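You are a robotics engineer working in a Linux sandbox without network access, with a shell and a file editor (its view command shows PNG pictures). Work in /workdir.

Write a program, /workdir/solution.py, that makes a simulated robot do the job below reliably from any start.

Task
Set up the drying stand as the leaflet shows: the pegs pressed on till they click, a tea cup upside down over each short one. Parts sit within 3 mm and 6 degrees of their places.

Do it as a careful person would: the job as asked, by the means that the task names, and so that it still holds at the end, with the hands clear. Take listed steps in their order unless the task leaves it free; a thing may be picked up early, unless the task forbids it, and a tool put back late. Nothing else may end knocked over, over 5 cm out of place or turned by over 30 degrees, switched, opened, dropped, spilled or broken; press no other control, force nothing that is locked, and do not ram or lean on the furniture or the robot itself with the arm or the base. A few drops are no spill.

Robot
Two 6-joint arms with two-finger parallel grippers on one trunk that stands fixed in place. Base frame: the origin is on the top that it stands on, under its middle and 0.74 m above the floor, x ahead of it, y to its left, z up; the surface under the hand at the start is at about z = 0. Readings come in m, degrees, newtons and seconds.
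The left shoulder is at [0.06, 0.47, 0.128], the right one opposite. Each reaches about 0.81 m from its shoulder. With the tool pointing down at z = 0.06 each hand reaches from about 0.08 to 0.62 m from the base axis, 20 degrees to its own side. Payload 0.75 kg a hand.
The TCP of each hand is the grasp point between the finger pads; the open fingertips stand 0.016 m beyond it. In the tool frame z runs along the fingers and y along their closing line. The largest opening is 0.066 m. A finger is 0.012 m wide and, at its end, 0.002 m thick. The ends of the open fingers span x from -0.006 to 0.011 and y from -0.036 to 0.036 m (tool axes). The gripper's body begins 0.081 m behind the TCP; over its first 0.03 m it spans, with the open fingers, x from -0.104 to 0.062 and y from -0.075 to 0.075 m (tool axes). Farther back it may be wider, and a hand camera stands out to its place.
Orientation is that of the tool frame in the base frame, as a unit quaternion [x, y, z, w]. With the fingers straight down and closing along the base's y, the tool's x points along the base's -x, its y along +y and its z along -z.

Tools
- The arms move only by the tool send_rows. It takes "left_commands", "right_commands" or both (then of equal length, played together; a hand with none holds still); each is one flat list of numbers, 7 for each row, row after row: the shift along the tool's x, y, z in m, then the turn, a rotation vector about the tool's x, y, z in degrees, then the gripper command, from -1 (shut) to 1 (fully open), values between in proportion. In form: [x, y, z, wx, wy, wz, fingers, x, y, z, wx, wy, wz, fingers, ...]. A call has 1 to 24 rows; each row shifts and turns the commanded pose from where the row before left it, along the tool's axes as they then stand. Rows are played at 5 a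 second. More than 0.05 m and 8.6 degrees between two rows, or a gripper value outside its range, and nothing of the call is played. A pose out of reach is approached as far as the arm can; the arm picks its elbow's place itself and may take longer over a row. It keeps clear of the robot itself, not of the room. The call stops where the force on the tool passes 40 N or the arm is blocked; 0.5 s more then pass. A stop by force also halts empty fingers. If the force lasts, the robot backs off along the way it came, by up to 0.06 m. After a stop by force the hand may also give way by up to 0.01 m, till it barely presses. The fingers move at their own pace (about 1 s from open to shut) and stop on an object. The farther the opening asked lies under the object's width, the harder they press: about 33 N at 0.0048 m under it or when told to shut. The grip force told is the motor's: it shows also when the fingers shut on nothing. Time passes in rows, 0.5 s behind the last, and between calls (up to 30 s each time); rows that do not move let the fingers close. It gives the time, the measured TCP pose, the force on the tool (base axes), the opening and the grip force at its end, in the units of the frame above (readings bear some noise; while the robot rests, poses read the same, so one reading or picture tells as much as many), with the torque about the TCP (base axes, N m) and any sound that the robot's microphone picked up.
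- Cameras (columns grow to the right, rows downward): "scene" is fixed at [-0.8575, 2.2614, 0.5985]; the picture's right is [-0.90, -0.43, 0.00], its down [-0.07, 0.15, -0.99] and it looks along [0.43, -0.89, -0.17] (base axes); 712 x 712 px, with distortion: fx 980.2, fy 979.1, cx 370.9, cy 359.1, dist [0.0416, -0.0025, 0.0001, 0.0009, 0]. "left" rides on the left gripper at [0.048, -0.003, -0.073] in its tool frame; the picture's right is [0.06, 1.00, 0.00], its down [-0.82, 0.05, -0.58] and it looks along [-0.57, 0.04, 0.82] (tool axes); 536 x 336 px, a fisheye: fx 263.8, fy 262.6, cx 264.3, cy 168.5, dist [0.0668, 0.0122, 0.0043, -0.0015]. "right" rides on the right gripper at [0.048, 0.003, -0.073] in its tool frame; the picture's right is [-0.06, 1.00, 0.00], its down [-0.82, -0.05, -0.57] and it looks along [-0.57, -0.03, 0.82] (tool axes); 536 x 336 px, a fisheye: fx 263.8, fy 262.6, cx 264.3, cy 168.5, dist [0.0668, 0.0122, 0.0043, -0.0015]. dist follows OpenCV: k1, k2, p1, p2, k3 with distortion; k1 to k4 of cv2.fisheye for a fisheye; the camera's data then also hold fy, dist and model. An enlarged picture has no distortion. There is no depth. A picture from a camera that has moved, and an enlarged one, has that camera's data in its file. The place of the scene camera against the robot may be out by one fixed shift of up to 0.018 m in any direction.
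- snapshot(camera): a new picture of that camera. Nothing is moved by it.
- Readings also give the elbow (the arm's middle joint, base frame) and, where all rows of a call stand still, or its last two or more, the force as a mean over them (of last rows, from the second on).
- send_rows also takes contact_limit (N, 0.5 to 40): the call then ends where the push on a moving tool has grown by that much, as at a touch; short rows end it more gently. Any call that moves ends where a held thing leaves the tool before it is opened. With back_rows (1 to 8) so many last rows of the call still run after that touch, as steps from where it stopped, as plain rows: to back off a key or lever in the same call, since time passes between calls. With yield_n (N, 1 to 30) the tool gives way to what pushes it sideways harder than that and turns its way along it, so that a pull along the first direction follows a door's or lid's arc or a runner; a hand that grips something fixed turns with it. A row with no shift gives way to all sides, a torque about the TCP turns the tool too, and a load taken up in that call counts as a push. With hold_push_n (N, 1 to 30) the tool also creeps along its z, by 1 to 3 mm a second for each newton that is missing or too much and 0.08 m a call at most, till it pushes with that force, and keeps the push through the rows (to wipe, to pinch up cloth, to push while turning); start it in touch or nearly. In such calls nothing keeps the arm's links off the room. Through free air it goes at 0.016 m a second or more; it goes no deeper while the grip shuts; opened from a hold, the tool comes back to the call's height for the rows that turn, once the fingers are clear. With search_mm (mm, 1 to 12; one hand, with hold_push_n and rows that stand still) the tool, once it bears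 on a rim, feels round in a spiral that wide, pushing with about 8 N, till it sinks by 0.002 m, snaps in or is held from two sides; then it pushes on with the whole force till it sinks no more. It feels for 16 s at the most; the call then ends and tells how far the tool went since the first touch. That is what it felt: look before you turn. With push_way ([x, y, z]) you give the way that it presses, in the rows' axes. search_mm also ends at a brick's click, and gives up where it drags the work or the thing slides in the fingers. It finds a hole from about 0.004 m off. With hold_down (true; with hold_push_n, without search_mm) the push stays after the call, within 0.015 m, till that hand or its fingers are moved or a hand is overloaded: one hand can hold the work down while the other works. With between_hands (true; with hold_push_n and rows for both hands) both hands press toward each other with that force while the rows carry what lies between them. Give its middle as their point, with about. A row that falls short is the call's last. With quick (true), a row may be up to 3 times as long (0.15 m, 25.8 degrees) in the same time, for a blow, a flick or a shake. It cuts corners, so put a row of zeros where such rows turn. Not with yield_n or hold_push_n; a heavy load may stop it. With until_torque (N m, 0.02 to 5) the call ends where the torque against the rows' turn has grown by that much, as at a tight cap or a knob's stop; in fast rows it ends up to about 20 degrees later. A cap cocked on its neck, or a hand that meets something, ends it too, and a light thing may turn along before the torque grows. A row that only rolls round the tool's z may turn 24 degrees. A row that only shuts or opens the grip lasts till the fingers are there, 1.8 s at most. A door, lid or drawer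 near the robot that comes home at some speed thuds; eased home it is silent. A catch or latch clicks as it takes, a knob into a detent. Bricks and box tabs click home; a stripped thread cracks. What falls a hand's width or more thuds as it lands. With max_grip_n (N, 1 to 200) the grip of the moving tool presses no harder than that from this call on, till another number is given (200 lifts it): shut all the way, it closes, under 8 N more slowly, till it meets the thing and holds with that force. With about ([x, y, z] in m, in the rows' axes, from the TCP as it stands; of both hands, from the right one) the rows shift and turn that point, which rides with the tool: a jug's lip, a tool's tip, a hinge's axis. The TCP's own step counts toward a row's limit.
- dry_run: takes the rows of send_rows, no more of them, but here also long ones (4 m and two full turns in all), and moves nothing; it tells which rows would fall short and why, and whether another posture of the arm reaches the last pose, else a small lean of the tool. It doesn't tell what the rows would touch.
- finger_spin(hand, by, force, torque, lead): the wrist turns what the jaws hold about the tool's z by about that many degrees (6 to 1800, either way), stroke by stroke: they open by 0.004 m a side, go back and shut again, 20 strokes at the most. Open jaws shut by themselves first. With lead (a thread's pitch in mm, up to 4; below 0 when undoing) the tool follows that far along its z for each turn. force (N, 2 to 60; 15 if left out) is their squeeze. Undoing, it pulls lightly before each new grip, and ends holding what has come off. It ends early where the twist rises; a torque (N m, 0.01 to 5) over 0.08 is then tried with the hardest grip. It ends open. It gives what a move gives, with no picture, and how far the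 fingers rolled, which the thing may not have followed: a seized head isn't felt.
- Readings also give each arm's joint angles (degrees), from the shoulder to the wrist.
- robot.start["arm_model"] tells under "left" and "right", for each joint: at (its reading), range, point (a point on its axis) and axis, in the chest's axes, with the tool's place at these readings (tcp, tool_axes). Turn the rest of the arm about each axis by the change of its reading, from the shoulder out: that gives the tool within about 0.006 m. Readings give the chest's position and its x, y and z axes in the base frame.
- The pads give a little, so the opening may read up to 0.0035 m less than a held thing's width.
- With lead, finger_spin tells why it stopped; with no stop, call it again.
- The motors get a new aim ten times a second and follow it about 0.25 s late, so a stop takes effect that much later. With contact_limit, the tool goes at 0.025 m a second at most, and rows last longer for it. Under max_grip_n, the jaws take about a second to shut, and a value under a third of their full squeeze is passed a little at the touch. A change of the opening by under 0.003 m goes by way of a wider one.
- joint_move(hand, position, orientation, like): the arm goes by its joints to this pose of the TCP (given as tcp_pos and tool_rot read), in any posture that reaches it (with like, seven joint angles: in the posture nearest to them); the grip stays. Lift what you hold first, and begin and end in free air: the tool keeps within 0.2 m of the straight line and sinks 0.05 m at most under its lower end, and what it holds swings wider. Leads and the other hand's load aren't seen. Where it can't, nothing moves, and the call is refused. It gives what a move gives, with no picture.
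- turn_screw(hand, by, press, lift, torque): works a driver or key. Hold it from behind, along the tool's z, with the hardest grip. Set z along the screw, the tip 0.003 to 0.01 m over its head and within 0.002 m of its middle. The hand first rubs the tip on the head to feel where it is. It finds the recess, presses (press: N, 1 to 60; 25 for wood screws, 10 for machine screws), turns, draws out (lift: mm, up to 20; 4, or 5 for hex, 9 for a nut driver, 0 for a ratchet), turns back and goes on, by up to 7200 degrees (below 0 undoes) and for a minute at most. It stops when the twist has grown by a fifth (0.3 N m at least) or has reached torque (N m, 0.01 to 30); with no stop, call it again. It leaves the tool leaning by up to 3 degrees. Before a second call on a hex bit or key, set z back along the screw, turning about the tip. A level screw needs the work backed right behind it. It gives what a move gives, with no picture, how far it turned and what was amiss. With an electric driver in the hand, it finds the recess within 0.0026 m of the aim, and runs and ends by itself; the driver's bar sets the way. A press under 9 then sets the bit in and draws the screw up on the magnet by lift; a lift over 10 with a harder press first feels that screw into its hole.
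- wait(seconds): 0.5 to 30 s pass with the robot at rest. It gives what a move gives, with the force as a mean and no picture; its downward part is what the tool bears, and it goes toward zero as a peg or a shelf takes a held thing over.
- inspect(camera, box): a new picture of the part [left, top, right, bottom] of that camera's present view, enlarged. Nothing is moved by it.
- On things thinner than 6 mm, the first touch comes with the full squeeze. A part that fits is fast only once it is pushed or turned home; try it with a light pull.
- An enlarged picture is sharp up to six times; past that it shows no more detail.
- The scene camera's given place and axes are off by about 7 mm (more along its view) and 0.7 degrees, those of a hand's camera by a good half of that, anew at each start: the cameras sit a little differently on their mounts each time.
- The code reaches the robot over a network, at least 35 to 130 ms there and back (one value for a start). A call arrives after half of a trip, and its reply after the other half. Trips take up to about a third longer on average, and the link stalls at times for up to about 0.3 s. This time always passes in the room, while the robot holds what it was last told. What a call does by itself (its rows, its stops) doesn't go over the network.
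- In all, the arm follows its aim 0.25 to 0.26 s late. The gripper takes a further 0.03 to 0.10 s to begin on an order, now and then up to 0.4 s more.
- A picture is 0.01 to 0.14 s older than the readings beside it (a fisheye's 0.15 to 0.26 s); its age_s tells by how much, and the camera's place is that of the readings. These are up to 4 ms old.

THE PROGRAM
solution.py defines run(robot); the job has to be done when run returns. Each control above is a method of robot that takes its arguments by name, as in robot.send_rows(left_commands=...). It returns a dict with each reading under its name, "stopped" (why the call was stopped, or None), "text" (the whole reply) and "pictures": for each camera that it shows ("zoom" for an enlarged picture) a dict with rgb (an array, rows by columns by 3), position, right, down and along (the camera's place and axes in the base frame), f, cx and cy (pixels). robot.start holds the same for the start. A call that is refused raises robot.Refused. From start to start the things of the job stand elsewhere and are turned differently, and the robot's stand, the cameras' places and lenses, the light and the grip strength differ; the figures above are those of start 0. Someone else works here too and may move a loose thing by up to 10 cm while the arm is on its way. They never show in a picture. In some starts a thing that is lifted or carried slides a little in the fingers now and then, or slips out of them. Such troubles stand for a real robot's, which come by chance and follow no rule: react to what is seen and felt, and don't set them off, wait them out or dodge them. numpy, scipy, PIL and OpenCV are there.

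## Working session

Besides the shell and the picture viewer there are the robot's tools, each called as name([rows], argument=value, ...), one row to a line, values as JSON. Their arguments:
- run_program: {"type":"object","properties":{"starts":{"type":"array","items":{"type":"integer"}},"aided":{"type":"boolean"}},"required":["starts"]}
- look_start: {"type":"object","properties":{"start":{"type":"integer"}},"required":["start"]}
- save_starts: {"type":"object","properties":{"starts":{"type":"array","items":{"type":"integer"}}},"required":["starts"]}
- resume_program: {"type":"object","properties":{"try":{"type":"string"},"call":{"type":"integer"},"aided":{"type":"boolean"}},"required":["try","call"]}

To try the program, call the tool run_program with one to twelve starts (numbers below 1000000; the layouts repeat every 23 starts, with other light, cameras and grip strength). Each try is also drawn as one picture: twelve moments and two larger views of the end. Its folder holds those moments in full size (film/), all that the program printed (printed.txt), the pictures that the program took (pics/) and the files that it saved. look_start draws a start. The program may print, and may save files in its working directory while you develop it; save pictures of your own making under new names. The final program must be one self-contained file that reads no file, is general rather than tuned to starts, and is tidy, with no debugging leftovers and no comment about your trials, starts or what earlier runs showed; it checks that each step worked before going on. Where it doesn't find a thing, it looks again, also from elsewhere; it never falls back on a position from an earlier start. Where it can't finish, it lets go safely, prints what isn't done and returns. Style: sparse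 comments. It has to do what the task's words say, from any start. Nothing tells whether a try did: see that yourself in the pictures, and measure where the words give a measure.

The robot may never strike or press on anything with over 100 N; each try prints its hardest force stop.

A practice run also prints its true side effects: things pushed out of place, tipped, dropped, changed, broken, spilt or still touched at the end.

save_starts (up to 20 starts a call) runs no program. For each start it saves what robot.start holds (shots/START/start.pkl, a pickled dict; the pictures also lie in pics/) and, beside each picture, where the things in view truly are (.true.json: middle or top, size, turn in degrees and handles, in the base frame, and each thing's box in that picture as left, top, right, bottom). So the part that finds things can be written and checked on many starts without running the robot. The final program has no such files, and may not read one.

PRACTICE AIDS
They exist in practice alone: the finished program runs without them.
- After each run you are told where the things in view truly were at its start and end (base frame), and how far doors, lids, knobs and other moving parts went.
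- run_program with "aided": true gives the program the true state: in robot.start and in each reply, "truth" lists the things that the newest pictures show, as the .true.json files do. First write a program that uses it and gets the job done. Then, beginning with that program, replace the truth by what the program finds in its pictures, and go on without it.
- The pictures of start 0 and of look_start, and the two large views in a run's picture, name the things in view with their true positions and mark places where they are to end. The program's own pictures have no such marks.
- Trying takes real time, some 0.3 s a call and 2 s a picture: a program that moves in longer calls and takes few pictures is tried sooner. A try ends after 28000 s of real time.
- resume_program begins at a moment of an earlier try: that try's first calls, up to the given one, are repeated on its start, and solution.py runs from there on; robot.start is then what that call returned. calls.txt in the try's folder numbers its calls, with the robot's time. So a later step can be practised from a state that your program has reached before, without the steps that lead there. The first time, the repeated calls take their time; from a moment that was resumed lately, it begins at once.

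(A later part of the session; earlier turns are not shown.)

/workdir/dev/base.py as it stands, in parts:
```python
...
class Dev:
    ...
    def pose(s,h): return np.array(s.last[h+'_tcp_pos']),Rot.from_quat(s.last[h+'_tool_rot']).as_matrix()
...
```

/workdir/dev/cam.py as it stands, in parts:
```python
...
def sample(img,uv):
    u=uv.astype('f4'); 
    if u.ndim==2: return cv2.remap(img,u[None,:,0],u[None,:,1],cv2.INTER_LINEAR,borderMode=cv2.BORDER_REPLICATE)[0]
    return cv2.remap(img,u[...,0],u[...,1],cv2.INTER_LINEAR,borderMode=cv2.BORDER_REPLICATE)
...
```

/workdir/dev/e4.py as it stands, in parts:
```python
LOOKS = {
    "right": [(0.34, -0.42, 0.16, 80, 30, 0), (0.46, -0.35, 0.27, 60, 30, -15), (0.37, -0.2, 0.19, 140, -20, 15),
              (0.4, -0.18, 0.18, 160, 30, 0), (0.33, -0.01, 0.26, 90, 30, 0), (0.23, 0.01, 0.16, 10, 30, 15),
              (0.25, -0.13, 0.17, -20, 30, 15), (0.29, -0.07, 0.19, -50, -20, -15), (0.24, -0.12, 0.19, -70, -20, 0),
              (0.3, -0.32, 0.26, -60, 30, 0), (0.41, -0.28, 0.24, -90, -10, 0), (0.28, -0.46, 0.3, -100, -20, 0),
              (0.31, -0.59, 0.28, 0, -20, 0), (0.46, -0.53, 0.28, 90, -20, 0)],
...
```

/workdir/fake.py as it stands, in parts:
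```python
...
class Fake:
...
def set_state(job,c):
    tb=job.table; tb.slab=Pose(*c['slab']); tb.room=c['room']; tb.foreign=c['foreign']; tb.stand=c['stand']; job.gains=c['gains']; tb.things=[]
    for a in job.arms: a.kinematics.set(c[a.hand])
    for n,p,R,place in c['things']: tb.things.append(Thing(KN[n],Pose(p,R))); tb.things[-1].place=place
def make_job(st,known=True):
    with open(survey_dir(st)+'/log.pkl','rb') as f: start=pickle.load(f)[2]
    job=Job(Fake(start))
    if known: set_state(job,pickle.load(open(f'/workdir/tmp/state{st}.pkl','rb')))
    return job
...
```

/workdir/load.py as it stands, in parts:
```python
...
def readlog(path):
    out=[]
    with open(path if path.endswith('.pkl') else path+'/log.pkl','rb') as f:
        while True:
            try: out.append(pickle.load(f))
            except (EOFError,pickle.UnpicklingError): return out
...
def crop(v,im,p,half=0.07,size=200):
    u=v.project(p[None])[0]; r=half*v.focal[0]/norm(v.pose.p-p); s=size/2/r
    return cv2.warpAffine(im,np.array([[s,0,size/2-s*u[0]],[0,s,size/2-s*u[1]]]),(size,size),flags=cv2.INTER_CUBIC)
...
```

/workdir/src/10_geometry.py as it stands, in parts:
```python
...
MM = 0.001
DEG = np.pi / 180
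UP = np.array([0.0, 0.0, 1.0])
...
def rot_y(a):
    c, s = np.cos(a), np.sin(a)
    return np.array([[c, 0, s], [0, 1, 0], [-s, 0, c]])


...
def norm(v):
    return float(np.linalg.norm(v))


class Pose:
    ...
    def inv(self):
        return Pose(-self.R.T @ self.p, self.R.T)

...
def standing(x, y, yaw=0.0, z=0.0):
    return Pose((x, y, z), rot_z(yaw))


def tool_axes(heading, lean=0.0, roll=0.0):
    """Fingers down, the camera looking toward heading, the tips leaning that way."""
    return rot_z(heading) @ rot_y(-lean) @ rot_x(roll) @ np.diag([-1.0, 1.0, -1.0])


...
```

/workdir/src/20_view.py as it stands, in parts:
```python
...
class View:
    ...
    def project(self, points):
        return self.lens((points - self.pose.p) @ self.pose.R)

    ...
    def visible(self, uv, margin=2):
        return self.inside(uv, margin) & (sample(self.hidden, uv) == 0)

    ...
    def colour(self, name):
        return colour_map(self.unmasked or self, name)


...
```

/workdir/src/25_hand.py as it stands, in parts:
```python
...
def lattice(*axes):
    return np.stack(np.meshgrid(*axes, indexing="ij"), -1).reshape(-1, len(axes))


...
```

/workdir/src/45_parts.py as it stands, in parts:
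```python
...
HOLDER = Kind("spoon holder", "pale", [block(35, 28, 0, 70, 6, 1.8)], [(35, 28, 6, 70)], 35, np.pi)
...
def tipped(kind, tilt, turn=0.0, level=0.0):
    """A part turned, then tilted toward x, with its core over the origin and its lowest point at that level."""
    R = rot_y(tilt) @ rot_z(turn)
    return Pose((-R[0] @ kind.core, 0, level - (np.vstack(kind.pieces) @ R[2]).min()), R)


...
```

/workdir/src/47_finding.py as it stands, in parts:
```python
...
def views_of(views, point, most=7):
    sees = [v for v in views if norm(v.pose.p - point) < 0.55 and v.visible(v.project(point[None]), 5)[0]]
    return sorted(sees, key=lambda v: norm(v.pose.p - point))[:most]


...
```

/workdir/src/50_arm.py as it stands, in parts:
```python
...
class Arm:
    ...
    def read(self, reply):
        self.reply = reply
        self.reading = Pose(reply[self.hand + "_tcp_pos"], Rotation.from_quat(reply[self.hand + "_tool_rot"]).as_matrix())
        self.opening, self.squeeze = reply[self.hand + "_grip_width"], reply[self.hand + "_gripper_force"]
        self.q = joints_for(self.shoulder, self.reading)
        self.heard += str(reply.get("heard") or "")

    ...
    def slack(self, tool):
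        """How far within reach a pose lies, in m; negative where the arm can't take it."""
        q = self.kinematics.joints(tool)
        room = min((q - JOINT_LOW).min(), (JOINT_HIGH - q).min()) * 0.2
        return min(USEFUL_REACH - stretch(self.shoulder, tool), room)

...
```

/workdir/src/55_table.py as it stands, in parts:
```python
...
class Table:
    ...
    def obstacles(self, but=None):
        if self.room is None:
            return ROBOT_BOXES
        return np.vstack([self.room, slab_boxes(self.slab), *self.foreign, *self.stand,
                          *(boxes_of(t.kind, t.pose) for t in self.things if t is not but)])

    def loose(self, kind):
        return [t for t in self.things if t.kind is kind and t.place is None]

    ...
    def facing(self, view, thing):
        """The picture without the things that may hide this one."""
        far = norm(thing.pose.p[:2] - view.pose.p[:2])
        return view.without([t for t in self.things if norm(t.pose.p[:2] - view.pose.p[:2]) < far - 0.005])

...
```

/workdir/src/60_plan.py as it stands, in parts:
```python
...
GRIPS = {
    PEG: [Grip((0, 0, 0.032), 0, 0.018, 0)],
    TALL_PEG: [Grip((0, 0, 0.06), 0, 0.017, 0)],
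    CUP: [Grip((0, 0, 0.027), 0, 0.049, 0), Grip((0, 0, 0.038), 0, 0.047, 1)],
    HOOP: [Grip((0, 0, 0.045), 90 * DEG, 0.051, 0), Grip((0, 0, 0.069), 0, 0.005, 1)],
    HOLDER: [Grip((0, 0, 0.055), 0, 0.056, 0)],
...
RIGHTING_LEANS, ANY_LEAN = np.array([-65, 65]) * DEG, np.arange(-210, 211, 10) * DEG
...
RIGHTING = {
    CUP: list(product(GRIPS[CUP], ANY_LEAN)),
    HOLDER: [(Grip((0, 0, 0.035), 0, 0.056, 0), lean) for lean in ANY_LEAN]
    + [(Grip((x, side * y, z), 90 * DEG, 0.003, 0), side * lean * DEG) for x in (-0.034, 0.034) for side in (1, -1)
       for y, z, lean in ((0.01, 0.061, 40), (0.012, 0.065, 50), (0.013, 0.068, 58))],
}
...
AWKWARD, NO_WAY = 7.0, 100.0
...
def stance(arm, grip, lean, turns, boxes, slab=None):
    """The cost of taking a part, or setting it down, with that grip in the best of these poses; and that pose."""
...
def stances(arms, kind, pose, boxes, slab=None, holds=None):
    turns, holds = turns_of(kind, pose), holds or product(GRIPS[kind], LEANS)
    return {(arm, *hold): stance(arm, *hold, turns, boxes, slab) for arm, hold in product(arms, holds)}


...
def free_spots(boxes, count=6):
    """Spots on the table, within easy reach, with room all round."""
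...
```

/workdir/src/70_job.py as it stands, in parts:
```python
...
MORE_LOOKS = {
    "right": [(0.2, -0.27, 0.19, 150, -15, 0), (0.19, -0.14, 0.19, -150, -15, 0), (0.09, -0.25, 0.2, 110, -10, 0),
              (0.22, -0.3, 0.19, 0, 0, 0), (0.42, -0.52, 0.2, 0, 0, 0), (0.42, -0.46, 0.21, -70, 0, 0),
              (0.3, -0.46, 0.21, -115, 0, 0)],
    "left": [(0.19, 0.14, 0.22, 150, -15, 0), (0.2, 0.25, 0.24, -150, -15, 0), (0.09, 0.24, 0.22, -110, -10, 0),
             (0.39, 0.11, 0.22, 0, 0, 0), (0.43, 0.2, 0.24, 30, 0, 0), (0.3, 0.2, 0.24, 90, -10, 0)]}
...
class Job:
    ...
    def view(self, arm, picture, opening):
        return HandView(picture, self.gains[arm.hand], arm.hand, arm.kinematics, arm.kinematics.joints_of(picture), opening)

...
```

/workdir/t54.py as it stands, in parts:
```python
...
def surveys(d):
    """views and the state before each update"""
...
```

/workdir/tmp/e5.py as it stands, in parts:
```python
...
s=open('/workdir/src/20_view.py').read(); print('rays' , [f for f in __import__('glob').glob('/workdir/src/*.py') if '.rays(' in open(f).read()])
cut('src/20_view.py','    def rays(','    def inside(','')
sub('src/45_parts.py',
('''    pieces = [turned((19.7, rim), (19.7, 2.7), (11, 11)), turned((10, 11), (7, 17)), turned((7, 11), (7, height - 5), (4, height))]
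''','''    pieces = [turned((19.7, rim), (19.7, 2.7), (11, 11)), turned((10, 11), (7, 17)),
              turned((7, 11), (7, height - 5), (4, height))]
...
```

```bash
cd /workdir; for s in 2 5 6 10 21; do echo == $s; grep -v "travel\|align\|lower\|slab\|refit [chtd]\|refit short\|SURVEY\|examine cup\|TRUTH" runs/030_start$s/trace.txt | cut -c1-150 | awk '/relief/{printf "%s;", $0; n=1; next} {if(n)print ""; n=0; print}' | head -64; done
```

```text
== 2
 examine spoon holder 0.81 [ 0.195 -0.36   0.035] tilt 0
 relief 0.056 24 [0. 0. 1.]; relief 0.012 24 [-0.13  0.99 -0.  ]; relief 0.032 24 [-0. -0. -1.]; relief 0.022 24 [ 0.13 -0.99  0.  ];
TOPPLE 90 90 cost 6.2 (array([ 0.38 , -0.48 ,  0.028]), array([-0.64, -0.77,  0.  ]), 58)
 refit spoon holder None 1 [ 1.3  0.1 -0.   0.  -0.  -1.8] 0.85 78
 fingers 0.000 -> 0.0020
 inhand [-0.3 -0.1  0.2  0.1  0.4 -0.1] [(49/60)] 0.002
 fingers 0.025 -> 0.0250
 refit spoon holder None 1 [ 0.6 -2.1 -0.   0.  -0.  -0.1] 0.99 82
 relief 0.032 1 [-0.64 -0.77 -0.  ];
DRAG left 0.0049 [ 8.7  6.4 -0.2  0.  -0.1 23.4]
 examine spoon holder 0.81 [ 0.39  -0.475  0.027] tilt 90
 relief 0.032 24 [-0.28 -0.96 -0.  ]; relief 0.032 24 [ 0.96 -0.28  0.01]; relief 0.013 24 [0.28 0.96 0.  ]; relief 0.019 24 [-0.96  0.28 -0.01];
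 PLAN cup right cost 2.3 lean 0 turn 0 [ 0.35  -0.379 -0.   ] tilt 0 -> None [ 0.24 -0.36  0.  ] 0 238.9
 fingers 0.000 -> 0.0481
 inhand [0.6 0.6 0.2 0.  0.5 0. ] [(73/97 72/96 73/96 72/96 73/96 73/98 52/102 74/98)] 0.0481
 fingers 0.066 -> 0.0659
 PLAN cup right cost 2.4 lean 0 turn 0 [ 0.479 -0.458 -0.   ] tilt 0 -> None [ 0.34 -0.36  0.  ] 0 313.3
 refit spoon holder None 1 [-1.9 -2.3  0.  -0.  -0.   0.6] 0.77 92
 fingers 0.000 -> 0.0485
 inhand [ 0.   0.6  0.5 -0.1  0.2  0. ] [(81/98 84/97 84/97 83/97 82/97 84/98 49/102 81/98)] 0.0485
 fingers 0.066 -> 0.0661
 PLAN spoon holder right cost 3.7 lean 50 turn 90 [ 0.356 -0.465  0.027] tilt 89 -> None [ 0.3  -0.48  0.  ] 0 349.4
 refit spoon holder None 1 [-1.4  0.3  0.  -0.  -0.  -0.2] 0.73 82
 fingers 0.000 -> 0.0001
 GIVE UP 363.6 [ 0.414 -0.517  0.019] 0.0001 time_s: 363.6 left_tcp_pos: [0.2972, 0.4486, 0.3118] left_tool_rot: [0.003, 1.0, -0.005, 0.005] left_cont
 fingers 0.025 -> 0.0251
Looking again: the spoon holder is not between the fingers
 refit spoon holder None 5 [-1.7  7.7  0.  -0.  -0.  -7.4] 0.33 590
 examine spoon holder 0.80 [ 0.375 -0.467  0.029] tilt 87
 relief 0.032 24 [ 0.91 -0.41  0.05]; relief 0.012 24 [ 0.41  0.91 -0.01]; relief 0.017 24 [-0.91  0.41 -0.05]; relief 0.032 24 [-0.41 -0.91  0.01];
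 PLAN spoon holder right cost 2.8 lean 50 turn 90 [ 0.344 -0.453  0.027] tilt 87 -> None [ 0.3  -0.48  0.  ] 0 434.7
 refit spoon holder None 1 [-0.3  0.5  0.   0.  -0.  -0.5] 0.86 83
 fingers 0.000 -> 0.0000
 GIVE UP 487.5 [ 0.396 -0.513  0.025] 0.0 time_s: 487.5 left_tcp_pos: [0.2979, 0.4476, 0.3109] left_tool_rot: [0.005, 1.0, -0.007, 0.003] left_contact
 fingers 0.025 -> 0.0251
Looking again: the spoon holder is not between the fingers
 refit spoon holder None 4 [ 0.3  6.4  0.   0.  -0.  -6.6] 0.36 502
 examine spoon holder 0.81 [ 0.365 -0.459  0.027] tilt 90
 relief 0.012 24 [ 0.53  0.85 -0.  ]; relief 0.018 24 [-0.85  0.53 -0.01]; relief 0.032 24 [-0.53 -0.85  0.  ]; relief 0.032 24 [ 0.85 -0.53  0.01];
 PLAN spoon holder right cost 3.2 lean -40 turn 90 [ 0.336 -0.441  0.027] tilt 89 -> None [ 0.3  -0.48  0.  ] 0 558.7
 refit spoon holder None 1 [-7.1 -8.3  0.  -0.  -0.   9.2] 0.58 107
 GIVE UP 612.2 [ 0.451 -0.472  0.065] 0.0253 time_s: 612.2 left_tcp_pos: [0.2984, 0.4483, 0.3104] left_tool_rot: [0.002, 1.0, -0.005, 0.001] left_cont
 fingers 0.025 -> 0.0253
Looking again: the spoon holder is no longer where it was
 refit spoon holder None 5 [-0.5 -0.3  0.  -0.  -0.   0.7] 0.91 543
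 relief 0.032 24 [ 0.86 -0.52  0.01]; relief 0.012 24 [ 0.52  0.86 -0.  ]; relief 0.017 24 [-0.86  0.52 -0.01]; relief 0.032 24 [-0.52 -0.86  0.  ];
 PLAN spoon holder right cost 3.2 lean -40 turn 90 [ 0.335 -0.441  0.027] tilt 89 -> None [ 0.3  -0.48  0.  ] 0 679.9
 refit spoon holder None 1 [-6.6 -8.4  0.  -0.  -0.   8.8] 0.62 108
 GIVE UP 732.5 [ 0.45  -0.471  0.065] 0.0257 time_s: 732.5 left_tcp_pos: [0.2982, 0.4482, 0.3105] left_tool_rot: [0.003, 1.0, -0.005, 0.002] left_cont
 fingers 0.025 -> 0.0257
Looking again: the spoon holder is no longer where it was
 refit spoon holder None 5 [ 0.1  0.   0.  -0.  -0.  -0.1] 0.90 542
 relief 0.032 24 [ 0.86 -0.52  0.01]; relief 0.012 24 [ 0.52  0.86 -0.  ]; relief 0.016 24 [-0.86  0.52 -0.01]; relief 0.032 24 [-0.52 -0.86  0.  ];
Not in place: 1 x spoon holder, 1 x divider
== 5
 examine spoon holder 0.86 [ 0.239 -0.513  0.035] tilt 0
 relief 0.062 24 [0. 0. 1.]; relief 0.012 24 [ 0.92  0.39 -0.  ]; relief 0.032 24 [-0. -0. -1.]; relief 0.032 24 [-0.92 -0.39  0.  ];
TOPPLE 90 90 cost 5.6 (array([ 0.36 , -0.42 ,  0.028]), array([-0.17,  0.99,  0.  ]), -50)
 refit spoon holder None 1 [ 0.9 -0.7 -0.   0.  -0.   0.3] 0.83 106
 fingers 0.000 -> 0.0019
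 inhand [-0.1  0.5  0.8  1.2  0.  -1.4] [(52/64)] 0.0019
 fingers 0.025 -> 0.0250
 refit spoon holder None 1 [ 0.4  1.8 -0.  -0.   0.  -0.1] 0.89 105
 relief 0.065 1 [-0.17  0.99  0.  ];
DRAG left 0.0053 [ 8.5  7.4  0.1 -0.1  0.2 24.1]
 examine spoon holder 0.77 [ 0.369 -0.41   0.027] tilt 90
 relief 0.029 24 [ 0.56 -0.83 -0.01]; relief 0.010 24 [ 0.83  0.56 -0.  ]; relief 0.046 24 [-0.56  0.83  0.01]; relief 0.032 24 [-0.83 -0.56  0.  ];
 PLAN spoon holder right cost 11.3 lean -58 turn 90 [ 0.388 -0.439  0.027] tilt 90 -> None [ 0.165 -0.052  0.009] 16 230.1
 refit spoon holder None 1 [ 0.5 -0.8 -0.   0.  -0.   0.4] 0.96 103
 fingers 0.000 -> 0.0018
 inhand [-1.7  0.5  0.1 -0.4  0.3 -0.4] [(56/62)] 0.0018
 fingers 0.025 -> 0.0250
 refit spoon holder None 1 [-2.8 -2.9  0.   0.   0.   4. ] 0.27 103
 GIVE UP 300.1 [ 0.212 -0.073  0.12 ] 0.025 time_s: 300.1 left_tcp_pos: [0.2959, 0.4393, 0.3111] left_tool_rot: [0.019, 0.999, -0.042, 0.002] left_con
 fingers 0.025 -> 0.0250
Looking again: the spoon holder didn't stay where it was set down
 refit spoon holder None 7 [-4.4 -8.1  0.   0.   0.   0.5] 0.48 788
 relief 0.057 24 [ 0. -0.  1.]; relief 0.032 24 [-0.43 -0.9  -0.  ]; relief 0.032 24 [-0.  0. -1.]; relief 0.010 24 [0.43 0.9  0.  ];
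 PLAN spoon holder right cost 0.0 lean 0 turn 0 [ 0.158 -0.063  0.   ] tilt 0 -> 0 [ 0.316 -0.22   0.02 ] 0 370.8
 refit spoon holder None 1 [-1.9 -3.7 -0.   0.  -0.  -0.5] 0.94 140
 fingers 0.000 -> 0.0552
 inhand [-0.1  0.2  0.4  0.1 -0.4  0.3] [(86/111 81/110 81/110 82/111 55/109 82/111 53/109 82/111)] 0.0552
 entered [-0.3 -0.4  0.2 -0.3  0.3  0.2] 
 fingers 0.066 -> 0.0659
 refit spoon holder 0 1 [ 0.5 -0.3  0.   0.  -0.   0.3] 0.78 140
 PLAN divider right cost 3.2 lean -15 turn 90 [0.244 0.081 0.006] tilt 0 -> 0 [ 0.316 -0.22   0.023] 0 445.6
 fingers 0.000 -> 0.0349
 inhand [-0.   0.1 -0.  -0.1 -0.  -0.2] [(84/85)] 0.0349
 entered [-2.3 -1.   0.5 -0.6  1.1  0.1] 
 fingers 0.058 -> 0.0579
 refit spoon holder 0 6 [-0.6 -0.4  0.  -0.2  0.1 -0.1] 0.56 771
The drying stand is set up.
== 6
 examine spoon holder 0.84 [ 0.366 -0.481  0.035] tilt 0
 relief 0.032 24 [-0.  0.  1.]; relief 0.032 24 [ 1.   -0.06  0.  ]; relief 0.032 24 [ 0. -0. -1.]; relief 0.032 24 [-1.    0.06 -0.  ];
TOPPLE 90 90 cost 4.9 (array([ 0.46 , -0.4  ,  0.028]), array([ 0.25, -0.97,  0.  ]), 58)
 refit spoon holder None 1 [0.  0.5 0.  0.  0.  0.3] 0.45 89
topple trouble the spoon holder is no longer where it was
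 GIVE UP 133.7 [ 0.404 -0.434  0.108] 0.0254 time_s: 133.7 left_tcp_pos: [0.2986, 0.4509, 0.3103] left_tool_rot: [-0.002, 1.0, 0.001, 0.003] left_cont
 fingers 0.025 -> 0.0254
 examine spoon holder 0.88 [ 0.366 -0.481  0.035] tilt 0
 relief 0.032 24 [-0.  0.  1.]; relief 0.032 24 [ 1.   -0.06  0.  ]; relief 0.032 24 [ 0. -0. -1.]; relief 0.032 24 [-1.    0.06 -0.  ];
 PLAN spoon holder right cost 0.0 lean 0 turn 0 [ 0.366 -0.481  0.   ] tilt 0 -> 0 [ 0.336 -0.081  0.02 ] 0 214.6
 refit spoon holder None 1 [-0.  -0.2 -0.  -0.  -0.  -0.1] 1.00 140
 fingers 0.000 -> 0.0550
 GIVE UP 268.7 [ 0.37  -0.479  0.109] 0.0002 time_s: 268.7 left_tcp_pos: [0.3042, 0.4517, 0.3115] left_tool_rot: [0.007, 1.0, 0.016, 0.023] left_conta
 fingers 0.066 -> 0.0660
Looking again: the right arm didn't get there: stopped in row 4 (right hand): the held thing left the tool; the commanded pose is now the measured one
 refit spoon holder None 4 [  0.9 -10.    0.   -0.   -0.    0.7] 1.00 522
 relief 0.032 24 [-0.  0.  1.]; relief 0.032 24 [ 1.   -0.05  0.  ]; relief 0.032 24 [ 0. -0. -1.]; relief 0.032 24 [-1.    0.05 -0.  ];
 PLAN spoon holder right cost 0.0 lean 0 turn 0 [ 0.367 -0.491  0.   ] tilt 0 -> 0 [ 0.336 -0.081  0.02 ] 0 346.2
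 refit spoon holder None 1 [-0.1 -0.3 -0.  -0.  -0.   0.3] 1.00 140
 fingers 0.000 -> 0.0551
 inhand [ 0.1  0.  -0.1  0.  -0.1  0.1] [(82/111 82/111 83/112 63/111 57/106 63/111 57/106 42/112)] 0.0551
MISSED spoon holder [-0.4 -0.5  7.   0.2  0.1 -0.1] 
 inhand [-0.  -0.   0.1  0.1 -0.   0.1] [(82/111 80/111 80/111 65/111 56/107 69/111 58/106 66/111)] 0.0551
 entered [ 0.3 -0.1 -0.5 -0.   0.1 -0. ] 
 fingers 0.066 -> 0.0659
 refit spoon holder 0 1 [ 0.6 -0.8  0.1  0.  -0.   0.2] 0.76 140
 PLAN divider left cost 1.3 lean -28 turn 0 [0.14  0.125 0.006] tilt 0 -> 0 [ 0.336 -0.081  0.023] 0 388.9
 fingers 0.000 -> 0.0023
 inhand [-0.8  0.2 -0.1 -0.1  0.   0.5] [(49/54)] 0.0023
 entered [-1.8  0.9  0.4  0.7  0.6 -0.1] 
 fingers 0.025 -> 0.0250
 refit spoon holder 0 7 [-0.4 -0.1  0.2 -0.  -0.  -0.1] 0.50 752
The drying stand is set up.
== 10
 examine spoon holder 0.85 [ 0.249 -0.51   0.035] tilt 0
 relief 0.070 24 [-0.  0.  1.]; relief 0.008 24 [-0.74  0.67 -0.  ]; relief 0.032 24 [ 0. -0. -1.]; relief 0.028 24 [ 0.74 -0.67  0.  ];
TOPPLE 90 90 cost 5.7 (array([ 0.38 , -0.5  ,  0.028]), array([-0.85, -0.52,  0.  ]), 50)
 refit spoon holder None 1 [ 1.8  0.7 -0.   0.   0.  -1.6] 0.98 89
 fingers 0.000 -> 0.0021
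 inhand [ 1.1  0.3  1.  -2.1  0.1 -0.8] [(63/63)] 0.0021
 fingers 0.025 -> 0.0249
 refit spoon holder None 1 [ 1.2 -1.2 -0.   0.  -0.   0.5] 0.99 91
 relief 0.077 1 [-0.85 -0.53 -0.  ];
DRAG left 0.0046 [ 9.8  7.8  0.1 -0.2  0.  23.6]
 examine spoon holder 0.76 [ 0.39  -0.493  0.029] tilt 87
 relief 0.032 24 [ 0.82 -0.57  0.04]; relief 0.016 24 [ 0.57  0.82 -0.02]; relief 0.010 24 [-0.82  0.57 -0.04]; relief 0.032 24 [-0.57 -0.82  0.02];
 PLAN spoon holder right cost 2.8 lean 50 turn 90 [ 0.361 -0.473  0.027] tilt 87 -> None [ 0.26 -0.5   0.  ] 0 232.8
 refit spoon holder None 1 [ 0.1  0.2  0.   0.  -0.  -0.1] 0.90 82
 fingers 0.000 -> 0.0003
 GIVE UP 286.8 [ 0.401 -0.543  0.024] 0.0003 time_s: 286.8 left_tcp_pos: [0.2973, 0.4451, 0.3119] left_tool_rot: [0.007, 1.0, -0.03, -0.001] left_cont
 fingers 0.025 -> 0.0251
Looking again: the spoon holder is not between the fingers
 refit spoon holder None 4 [-5.4 13.   0.  -0.  -0.  -7.1] 0.80 511
 relief 0.032 24 [ 0.74 -0.67  0.04]; relief 0.032 24 [-0.67 -0.74  0.02]; relief 0.012 24 [-0.74  0.67 -0.04]; relief 0.013 24 [ 0.67  0.74 -0.02];
 PLAN spoon holder right cost 2.8 lean 50 turn 90 [ 0.356 -0.46   0.027] tilt 87 -> None [ 0.26 -0.5   0.  ] 0 358.5
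 refit spoon holder None 1 [-0.9  0.8  0.   0.  -0.   0. ] 0.83 81
 fingers 0.000 -> 0.0000
 GIVE UP 410.5 [ 0.386 -0.532  0.024] 0.0 time_s: 410.5 left_tcp_pos: [0.2962, 0.4448, 0.3113] left_tool_rot: [0.005, 1.0, -0.03, -0.002] left_contact
 fingers 0.025 -> 0.0247
Looking again: the spoon holder is not between the fingers
 refit spoon holder None 5 [-2.6 14.  -0.   0.  -0.  -7.3] 0.65 590
 relief 0.032 24 [ 0.65 -0.76  0.04]; relief 0.032 24 [-0.76 -0.65  0.02]; relief 0.018 24 [-0.65  0.76 -0.04]; relief 0.014 24 [ 0.76  0.65 -0.02];
 PLAN spoon holder right cost 2.5 lean -40 turn 90 [ 0.352 -0.445  0.027] tilt 87 -> None [ 0.26 -0.5   0.  ] 0 481.9
 refit spoon holder None 1 [-2.9  4.8 -0.  -0.   0.   1.8] 0.71 107
 fingers 0.000 -> 0.0002
 GIVE UP 539.7 [ 0.369 -0.512  0.029] 0.0002 time_s: 539.7 left_tcp_pos: [0.297, 0.4449, 0.3107] left_tool_rot: [0.004, 1.0, -0.028, -0.001] left_cont
 fingers 0.025 -> 0.0251
Looking again: the spoon holder is not between the fingers
 refit spoon holder None 5 [  6.5   3.2   0.   -0.   -0.  -11.1] 0.38 577
 examine spoon holder 0.69 [ 0.365 -0.451  0.026] tilt 90
 relief 0.032 24 [ 0.5  -0.86  0.  ]; relief 0.012 24 [ 0.86  0.5  -0.02]; relief 0.031 24 [-0.5   0.86 -0.  ]; relief 0.032 24 [-0.86 -0.5   0.02];
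 PLAN spoon holder right cost 5.7 lean -58 turn 90 [ 0.395 -0.434  0.025] tilt 89 -> None [ 0.26 -0.5   0.  ] 0 608.1
 refit spoon holder None 1 [ 1.6  0.1  0.   0.   0.  -1.3] 0.95 80
 fingers 0.000 -> 0.0023
 inhand [-1.1 -0.5  0.3  0.2  0.3  0.6] [(54/65)] 0.0023
 fingers 0.025 -> 0.0250
 refit spoon holder None 1 [-0.   1.4 -0.   0.   0.  -0.2] 0.80 104
 relief 0.084 1 [ 0. -0.  1.];
 PLAN spoon holder right cost 0.0 lean 0 turn 0 [ 0.26  -0.499 -0.   ] tilt 0 -> 0 [ 0.34  -0.165  0.02 ] 0 678.0
 refit spoon holder None 1 [-0.9  0.1 -0.  -0.   0.   0.2] 1.00 140
 fingers 0.000 -> 0.0547
 inhand [ 0.5  0.   0.3  0.1  0.3 -0.1] [(91/109 91/110 91/110 92/110 91/110 79/109 63/107 47/112)] 0.0547
 entered [ 0.5 -0.5  0.3 -0.1  0.1  0.2] 
 fingers 0.066 -> 0.0661
 refit spoon holder 0 1 [-0.3 -0.9  0.2  0.  -0.  -0.1] 0.96 140
 PLAN divider right cost 2.1 lean 24 turn 0 [0.242 0.072 0.006] tilt 0 -> 0 [ 0.339 -0.166  0.023] 0 716.5
 fingers 0.000 -> 0.0020
 inhand [-0.2  0.2  0.2  0.3 -0.2  0.3] [(82/82)] 0.002
 entered [ 0.  -0.3  0.5 -0.7  0.8 -0.1] 
 fingers 0.025 -> 0.0251
 refit spoon holder 0 7 [ 0.8 -0.1  0.1  0.   0.2  0.3] 0.64 881
The drying stand is set up.
== 21
 examine spoon holder 0.82 [ 0.223 -0.355  0.035] tilt 0
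 relief 0.049 24 [ 0. -0.  1.]; relief 0.010 24 [-0.67  0.74  0.  ]; relief 0.032 24 [-0.  0. -1.]; relief 0.019 24 [ 0.67 -0.74 -0.  ];
TOPPLE 90 0 cost 10.6 (array([ 0.26 , -0.22 ,  0.035]), array([-0.95,  0.3 ,  0.  ]), -30)
 refit spoon holder None 1 [-0.1  0.2 -0.   0.  -0.   0.4] 0.98 108
 fingers 0.000 -> 0.0550
 inhand [-0.9  0.3 -0.  -0.2 -0.   0.5] [(29/66 28/64 26/63 30/64 31/65 20/65 33/58 25/62)] 0.055
 fingers 0.066 -> 0.0660
 refit spoon holder None 1 [-0.2  0.7 -0.   0.  -0.   0. ] 0.64 107
 relief 0.083 1 [-0.95  0.3  -0.  ];
TOPPLE 180 0 cost 7.1 (array([ 0.26 , -0.22 ,  0.035]), array([ 0., -0., -1.]), 140)
 refit spoon holder None 1 [-1.2 -0.3 -0.  -0.  -0.  -0.4] 0.81 108
 fingers 0.000 -> 0.0549
 inhand [-0.  -0.   0.6 -0.3  0.   0.2] [(65/67)] 0.0549
 fingers 0.066 -> 0.0661
 refit spoon holder None 1 [-2.9  2.6 -0.   0.   0.  -0. ] 0.70 104
 relief 0.032 1 [-0.  0. -1.];
 examine spoon holder 0.67 [ 0.26  -0.219  0.035] tilt 0
 relief 0.006 24 [0. 0. 1.]; relief 0.032 24 [-0.84  0.54  0.  ]; relief 0.032 24 [-0. -0. -1.]; relief 0.018 24 [ 0.84 -0.54 -0.  ];
 PLAN spoon holder right cost 4.3 lean -50 turn 0 [ 0.289 -0.238  0.035] tilt 90 -> None [ 0.225 -0.312  0.009] 16 251.1
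 refit spoon holder None 1 [ 2.6 -2.3  0.   0.   0.  -0.3] 0.59 111
 fingers 0.000 -> 0.0550
 inhand [ 0.1  0.2  0.2 -0.   0.2  0.1] [(69/69)] 0.055
 fingers 0.066 -> 0.0660
 refit spoon holder None 1 [-1.8  0.7 -0.   0.   0.  -0.1] 0.24 140
 GIVE UP 320.5 [ 0.242 -0.282  0.099] 0.066 time_s: 320.5 left_tcp_pos: [0.2982, 0.4532, 0.3114] left_tool_rot: [-0.007, 1.0, 0.009, 0.006] left_conta
 fingers 0.066 -> 0.0660
Looking again: the spoon holder didn't stay where it was set down
 refit spoon holder None 7 [-4.5 -6.4 -0.1  0.   0.  -0.2] 0.70 751
 relief 0.005 24 [ 0. -0.  1.]; relief 0.012 24 [ 0.5   0.86 -0.  ]; relief 0.032 24 [-0.  0. -1.]; relief 0.032 24 [-0.5  -0.86  0.  ];
 PLAN spoon holder right cost 10.0 lean -90 turn 0 [ 0.236 -0.287  0.035] tilt 90 -> None [ 0.277 -0.05   0.041] 95 389.7
 refit spoon holder None 1 [-0.9 -0.8 -0.1  0.  -0.   0.5] 0.89 140
 fingers 0.000 -> 0.0550
 inhand [-0.2  0.1  0.9  0.5  0.  -0.2] [(92/105)] 0.055
 fingers 0.066 -> 0.0660
 refit spoon holder None 1 [ 2.1 -4.1 -0.   0.  -0.  -2. ] 0.39 140
 GIVE UP 461.4 [ 0.261 -0.085  0.113] 0.066 time_s: 461.4 left_tcp_pos: [0.2989, 0.4526, 0.3102] left_tool_rot: [-0.008, 1.0, 0.01, 0.004] left_contac
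 fingers 0.066 -> 0.0660
Looking again: the spoon holder didn't stay where it was set down
 refit spoon holder None 7 [-0.9  0.2 -0.1  0.  -0.   0.9] 0.49 868
 relief 0.042 24 [-0.52 -0.85 -0.09]; relief 0.006 24 [-0.05 -0.07  1.  ]; relief 0.018 24 [0.52 0.85 0.09]; relief 0.032 24 [ 0.05  0.07 -1.  ];
 PLAN spoon holder right cost 10.0 lean -90 turn 0 [ 0.279 -0.054  0.041] tilt 95 -> None [ 0.277 -0.05   0.041] 95 529.5
 refit spoon holder None 1 [-1.5 -3.7 -0.  -0.   0.  -0.7] 0.66 140
 fingers 0.000 -> 0.0552
 inhand [-1.8  0.3  3.9  0.2  4.5 -0.4] [(50/108 97/109)] 0.0552
 fingers 0.066 -> 0.0661
 refit spoon holder None 1 [-0.1 -1.9 -0.   0.  -0.  -0.5] 0.65 140
 relief 0.032 1 [-0.5  -0.86 -0.09];
 PLAN spoon holder right cost 10.0 lean -90 turn 0 [ 0.277 -0.052  0.041] tilt 95 -> None [ 0.277 -0.05   0.041] 95 594.0
 refit spoon holder None 1 [-0.1 -0.2 -0.   0.  -0.   0. ] 0.64 140
 fingers 0.000 -> 0.0551
 inhand [-2.2  0.3  3.9  0.3  4.5 -0.4] [(63/107 91/108 93/108 99/109 91/109 99/109 54/107 99/109)] 0.0551
 fingers 0.066 -> 0.0661
 refit spoon holder None 1 [ 0.9 -3.6 -0.   0.  -0.  -0.6] 0.66 140
 relief 0.032 1 [-0.51 -0.86 -0.09];
 PLAN spoon holder right cost 10.0 lean -90 turn 0 [ 0.278 -0.053  0.041] tilt 95 -> None [ 0.277 -0.05   0.041] 95 611.4
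 refit spoon holder None 1 [-0.  -0.1 -0.   0.  -0.  -0.1] 0.65 140
 fingers 0.000 -> 0.0548
 inhand [-2.2  0.3  3.8  0.3  4.4 -0.4] [(68/106 94/109 95/109 94/109 85/109 95/110 52/106 94/109)] 0.0548
 fingers 0.066 -> 0.0658
 refit spoon holder None 1 [-0.4 -2.2 -0.   0.  -0.  -0.1] 0.63 140
 relief 0.032 1 [-0.5  -0.86 -0.09];
 PLAN spoon holder right cost 10.0 lean -90 turn 0 [ 0.277 -0.052  0.041] tilt 95 -> None [ 0.277 -0.05   0.041] 95 628.5
 refit spoon holder None 1 [ 0.2  0.5 -0.  -0.   0.   0. ] 0.64 140
 fingers 0.000 -> 0.0546
```

```bash
cd /workdir; export OMP_NUM_THREADS=1 OPENBLAS_NUM_THREADS=1; cat > t80.py <<'E'
exec(open('t54.py').read().split("if __name__=='__main__':\n  rows")[0])
def flips(P): return [P*Pose(HOLDER.core,rot_y(a*90*DEG))*Pose(-HOLDER.core) for a in range(4)]
def rough(view,pose,G):
    eye=pose.inv()(view.pose.p)-UP*0.07
    uv=view.project(pose(G)); g=np.log(sample(view.colour('gray'),uv))
    seen=cv2.erode(view.visible(uv).astype('u1'),np.ones((3,3)),borderValue=0)*(eye[2]>0.3*norm(eye))
    return np.abs(cv2.Laplacian(g,-1))[seen>0]
def grid(s,a,b): x,y=np.arange(-a,a+1,s),np.arange(-b,b+1,s); return lattice(x,y,[70]).reshape(len(x),len(y),3)*MM
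rows=[]
for st in (0,2,5,6,10,11,13,21):
    d=f'runs/030_start{st}'; S,start=surveys(d); ST=readlog(d+'/states.pkl')
    for k,(V,c,t,n) in enumerate(S[:3]):
        c=[s for s in ST if s['time']==c['time']][-1]
        V=V(); job=Job(Fake(start)); set_state(job,c); tb=job.table
        if not tb.loose(HOLDER): continue
        h=tb.loose(HOLDER)[0]; p=h.pose(HOLDER.core); W=[tb.facing(v,h) for v in views_of(V,p)]
        o='%2d %d tilt %3.0f '%(st,k,h.pose.tilt/DEG)
        for G in (grid(3,30,24),grid(5,30,22.5)):
            for F in flips(h.pose):
                A=np.concatenate([rough(v,F,G) for v in W]); o+=' %3.0f/%3.0f(%4d)'%(1e3*np.median(A),1e3*np.percentile(A,80),len(A)) if len(A) else '       -      '
            o+=' ||'
        print(o)
        if k==1:
            ims=[crop(v,np.clip(bgr(v)*1.3,0,255).astype(np.uint8),p,0.075,size=170) for v in W]; rows.append(np.hstack(ims+[ims[0]*0]*(7-len(ims))))
cv2.imwrite('tmp/a.png',np.vstack(rows))
E
python t80.py
```

```text
 0 0 tilt   0  101/324(1107)       -             -        15/ 33( 230) || 202/456( 337)       -             -        25/ 47(  68) ||
 0 1 tilt   0   96/340(1060)       -             -        19/ 38( 181) || 192/460( 324)       -             -        30/ 58(  50) ||
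 2 0 tilt   0   92/285(1790)  12/ 30( 570)       -        15/ 39( 310) || 155/480( 543)  19/ 46( 176)       -        25/ 60(  91) ||
 2 1 tilt  89        -        20/ 41( 564)  14/ 32( 284)       -       ||       -        32/ 66( 173)  29/ 53(  88)       -       ||
 2 2 tilt  87        -        18/ 35( 570)  14/ 30( 285)       -       ||       -        27/ 55( 176)  24/ 44(  88)       -       ||
 5 0 tilt   0   75/192(1364)  13/ 27( 588)       -             -       || 146/364( 407)  27/ 48( 179)       -             -       ||
 5 1 tilt  90   80/210( 388)       -        19/ 40( 285)       -       || 174/304( 113)       -        33/ 69(  88)       -       ||
 5 2 tilt   0   74/228(1631)       -             -         8/ 23( 404) || 135/371( 489)       -             -        13/ 48( 119) ||
 6 0 tilt   0   53/147(1193)       -             -             -       || 100/207( 361)       -             -             -       ||
 6 1 tilt   0   62/196(1023)       -             -             -       || 116/296( 309)       -             -             -       ||
 6 2 tilt   0   65/185( 855)       -             -             -       || 114/262( 264)       -             -             -       ||
10 0 tilt   0   92/234(1545)  12/ 29( 285)       -        17/ 35( 285) || 155/370( 468)  19/ 49(  88)       -        30/ 69(  88) ||
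10 1 tilt  87        -        18/ 41( 285)  15/ 29( 285)       -       ||       -        30/ 67(  88)  23/ 53(  88)       -       ||
10 2 tilt  87        -             -        18/ 35( 272)  16/ 31( 285) ||       -             -        33/ 58(  83)  24/ 45(  88) ||
11 0 tilt   0   72/254(1398)  12/ 31( 930)       -             -       || 118/395( 419)  20/ 46( 280)       -             -       ||
11 1 tilt  89        -        20/ 45( 285)  15/ 30( 805)  10/ 20( 285) ||       -        34/ 78(  88)  27/ 56( 248)  18/ 35(  88) ||
13 0 tilt   0   90/263( 570)       -             -             -       || 162/424( 176)       -             -             -       ||
13 1 tilt  90        -        18/ 45( 506)  15/ 33( 651)  17/ 38( 421) ||       -        33/ 98( 151)  29/ 61( 195)  31/ 66( 127) ||
21 0 tilt   0   87/338(1689)  14/ 30( 570)       -        16/ 41( 458) || 144/439( 509)  24/ 43( 176)       -        25/ 53( 135) ||
21 1 tilt  90   21/ 38( 129)       -        17/ 36( 855)   7/ 14(1769) ||  28/ 44(  37)       -        27/ 55( 264)  10/ 21( 532) ||
21 2 tilt  90        -         5/ 12(1464)  13/ 29( 609)       -       ||       -         8/ 15( 440)  21/ 42( 179)       -       ||
```

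View /workdir/tmp/a.png

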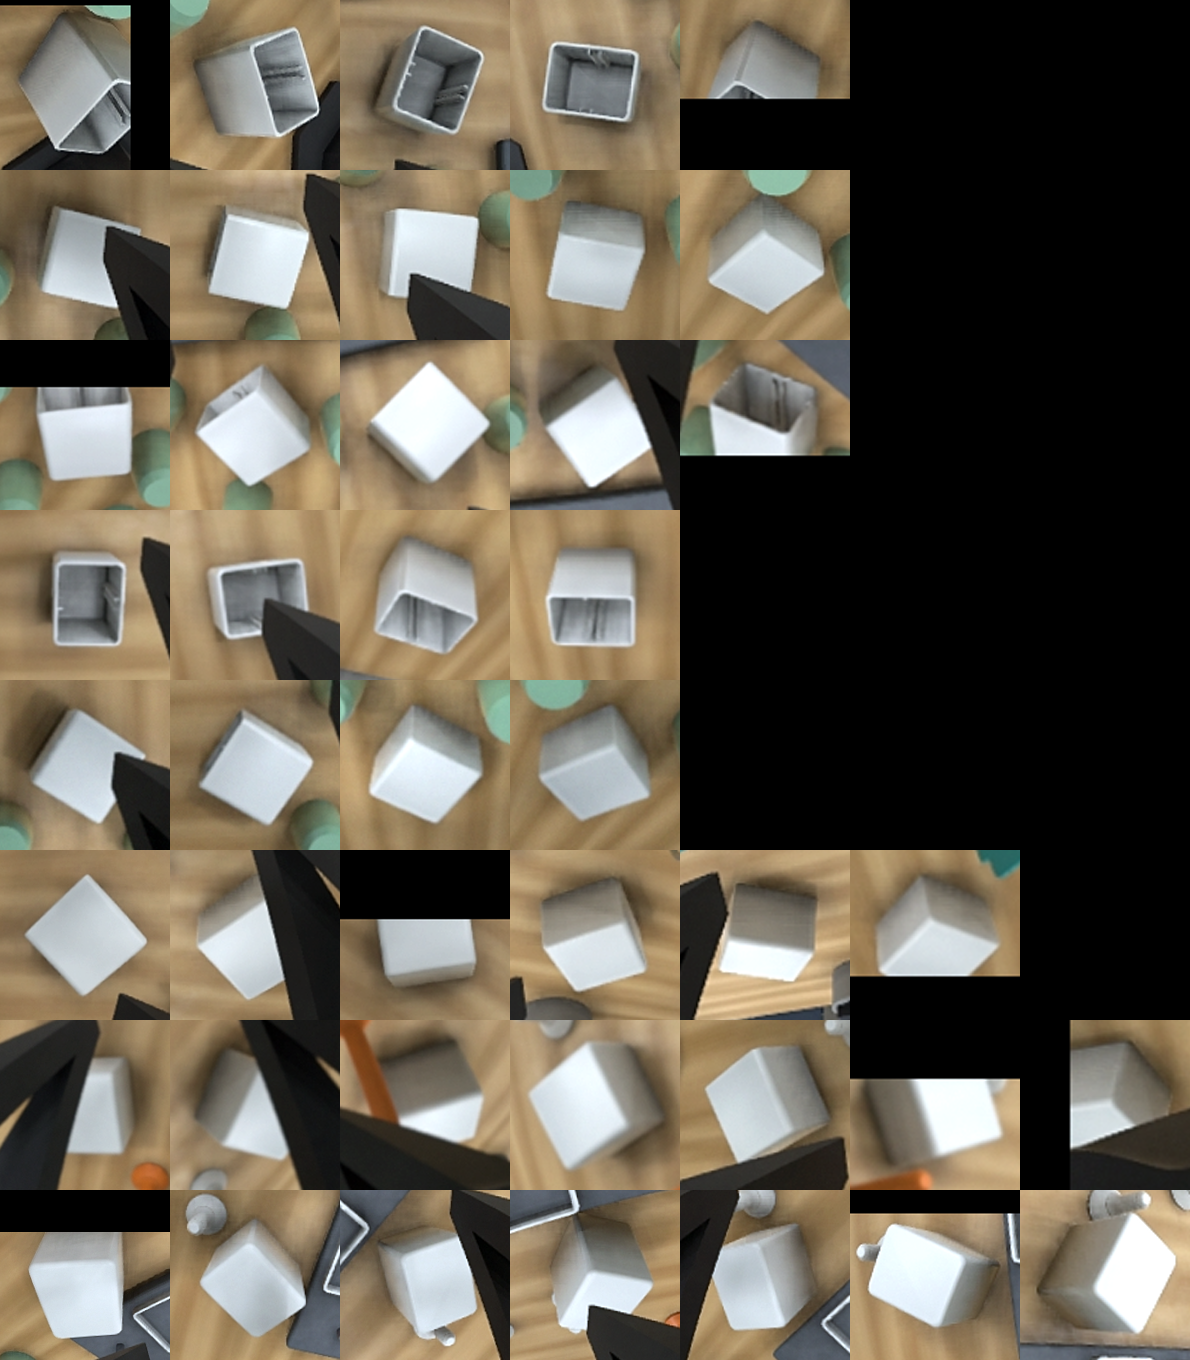

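```bash
cd /workdir; export OMP_NUM_THREADS=1 OPENBLAS_NUM_THREADS=1; cat > t81.py <<'E'
exec(open('t57.py').read().split("if __name__=='__main__':\n  for a")[0])
job=make_job(21); set_state(job,readlog('runs/030_start21/states.pkl')[-1]); tb=job.table; h=tb.loose(HOLDER)[0]; boxes=tb.obstacles(h)
print(h.pose(HOLDER.core),h.pose.R[:,2])
S=stances(job.arms,HOLDER,h.pose,boxes,holds=RIGHTING[HOLDER]+list(product(GRIPS[HOLDER],np.r_[ANY_LEAN,RIGHTING_LEANS])))
spots=[standing(*spot,yaw) for spot in free_spots(boxes) for yaw in np.arange(0,360,30)*DEG]
for k,s in S.items():
    if s[0]<NO_WAY and abs(k[2])<1.6: print(k[0].hand,k[1].at,round(k[2]/DEG),round(s[0],1),[round(stance(*k,[sp*tipped(HOLDER,t*DEG) for sp in spots],boxes)[0],1) for t in (0,16,-16)])
for a in job.arms: print([round(a.slack(Pose(l[:3],tool_axes(*np.multiply(l[3:],DEG))))*1e3) for l in LOOKS[a.hand]+MORE_LOOKS[a.hand]])
E
python t81.py
```

```text
[ 0.259 -0.083  0.038] [-0.502 -0.86  -0.087]
right (0, 0, 0.035) -90 0.0 [100.0, 100.0, 100.0]
right (0, 0, 0.035) -80 0.1 [100.0, 100.0, 100.0]
right (0, 0, 0.035) -70 0.3 [100.0, 100.0, 100.0]
right (0, 0, 0.055) -90 0.0 [100.0, 100.0, 100.0]
right (0, 0, 0.055) -80 0.1 [100.0, 100.0, 100.0]
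right (0, 0, 0.055) -70 0.4 [100.0, 100.0, np.float64(5.0)]
right (0, 0, 0.055) -65 1.2 [100.0, 100.0, np.float64(1.8)]
[73, 55, 112, 49, 125, 26, 35, 47, 38, 67, 111, 96, 83, 16, 31, 105]
[134, 145, 66, 33, 41, 119, 162, 35, 154, 71, 93, 60, 14, 59, 130, 110, 97, 132, 125, 119, 119]
```

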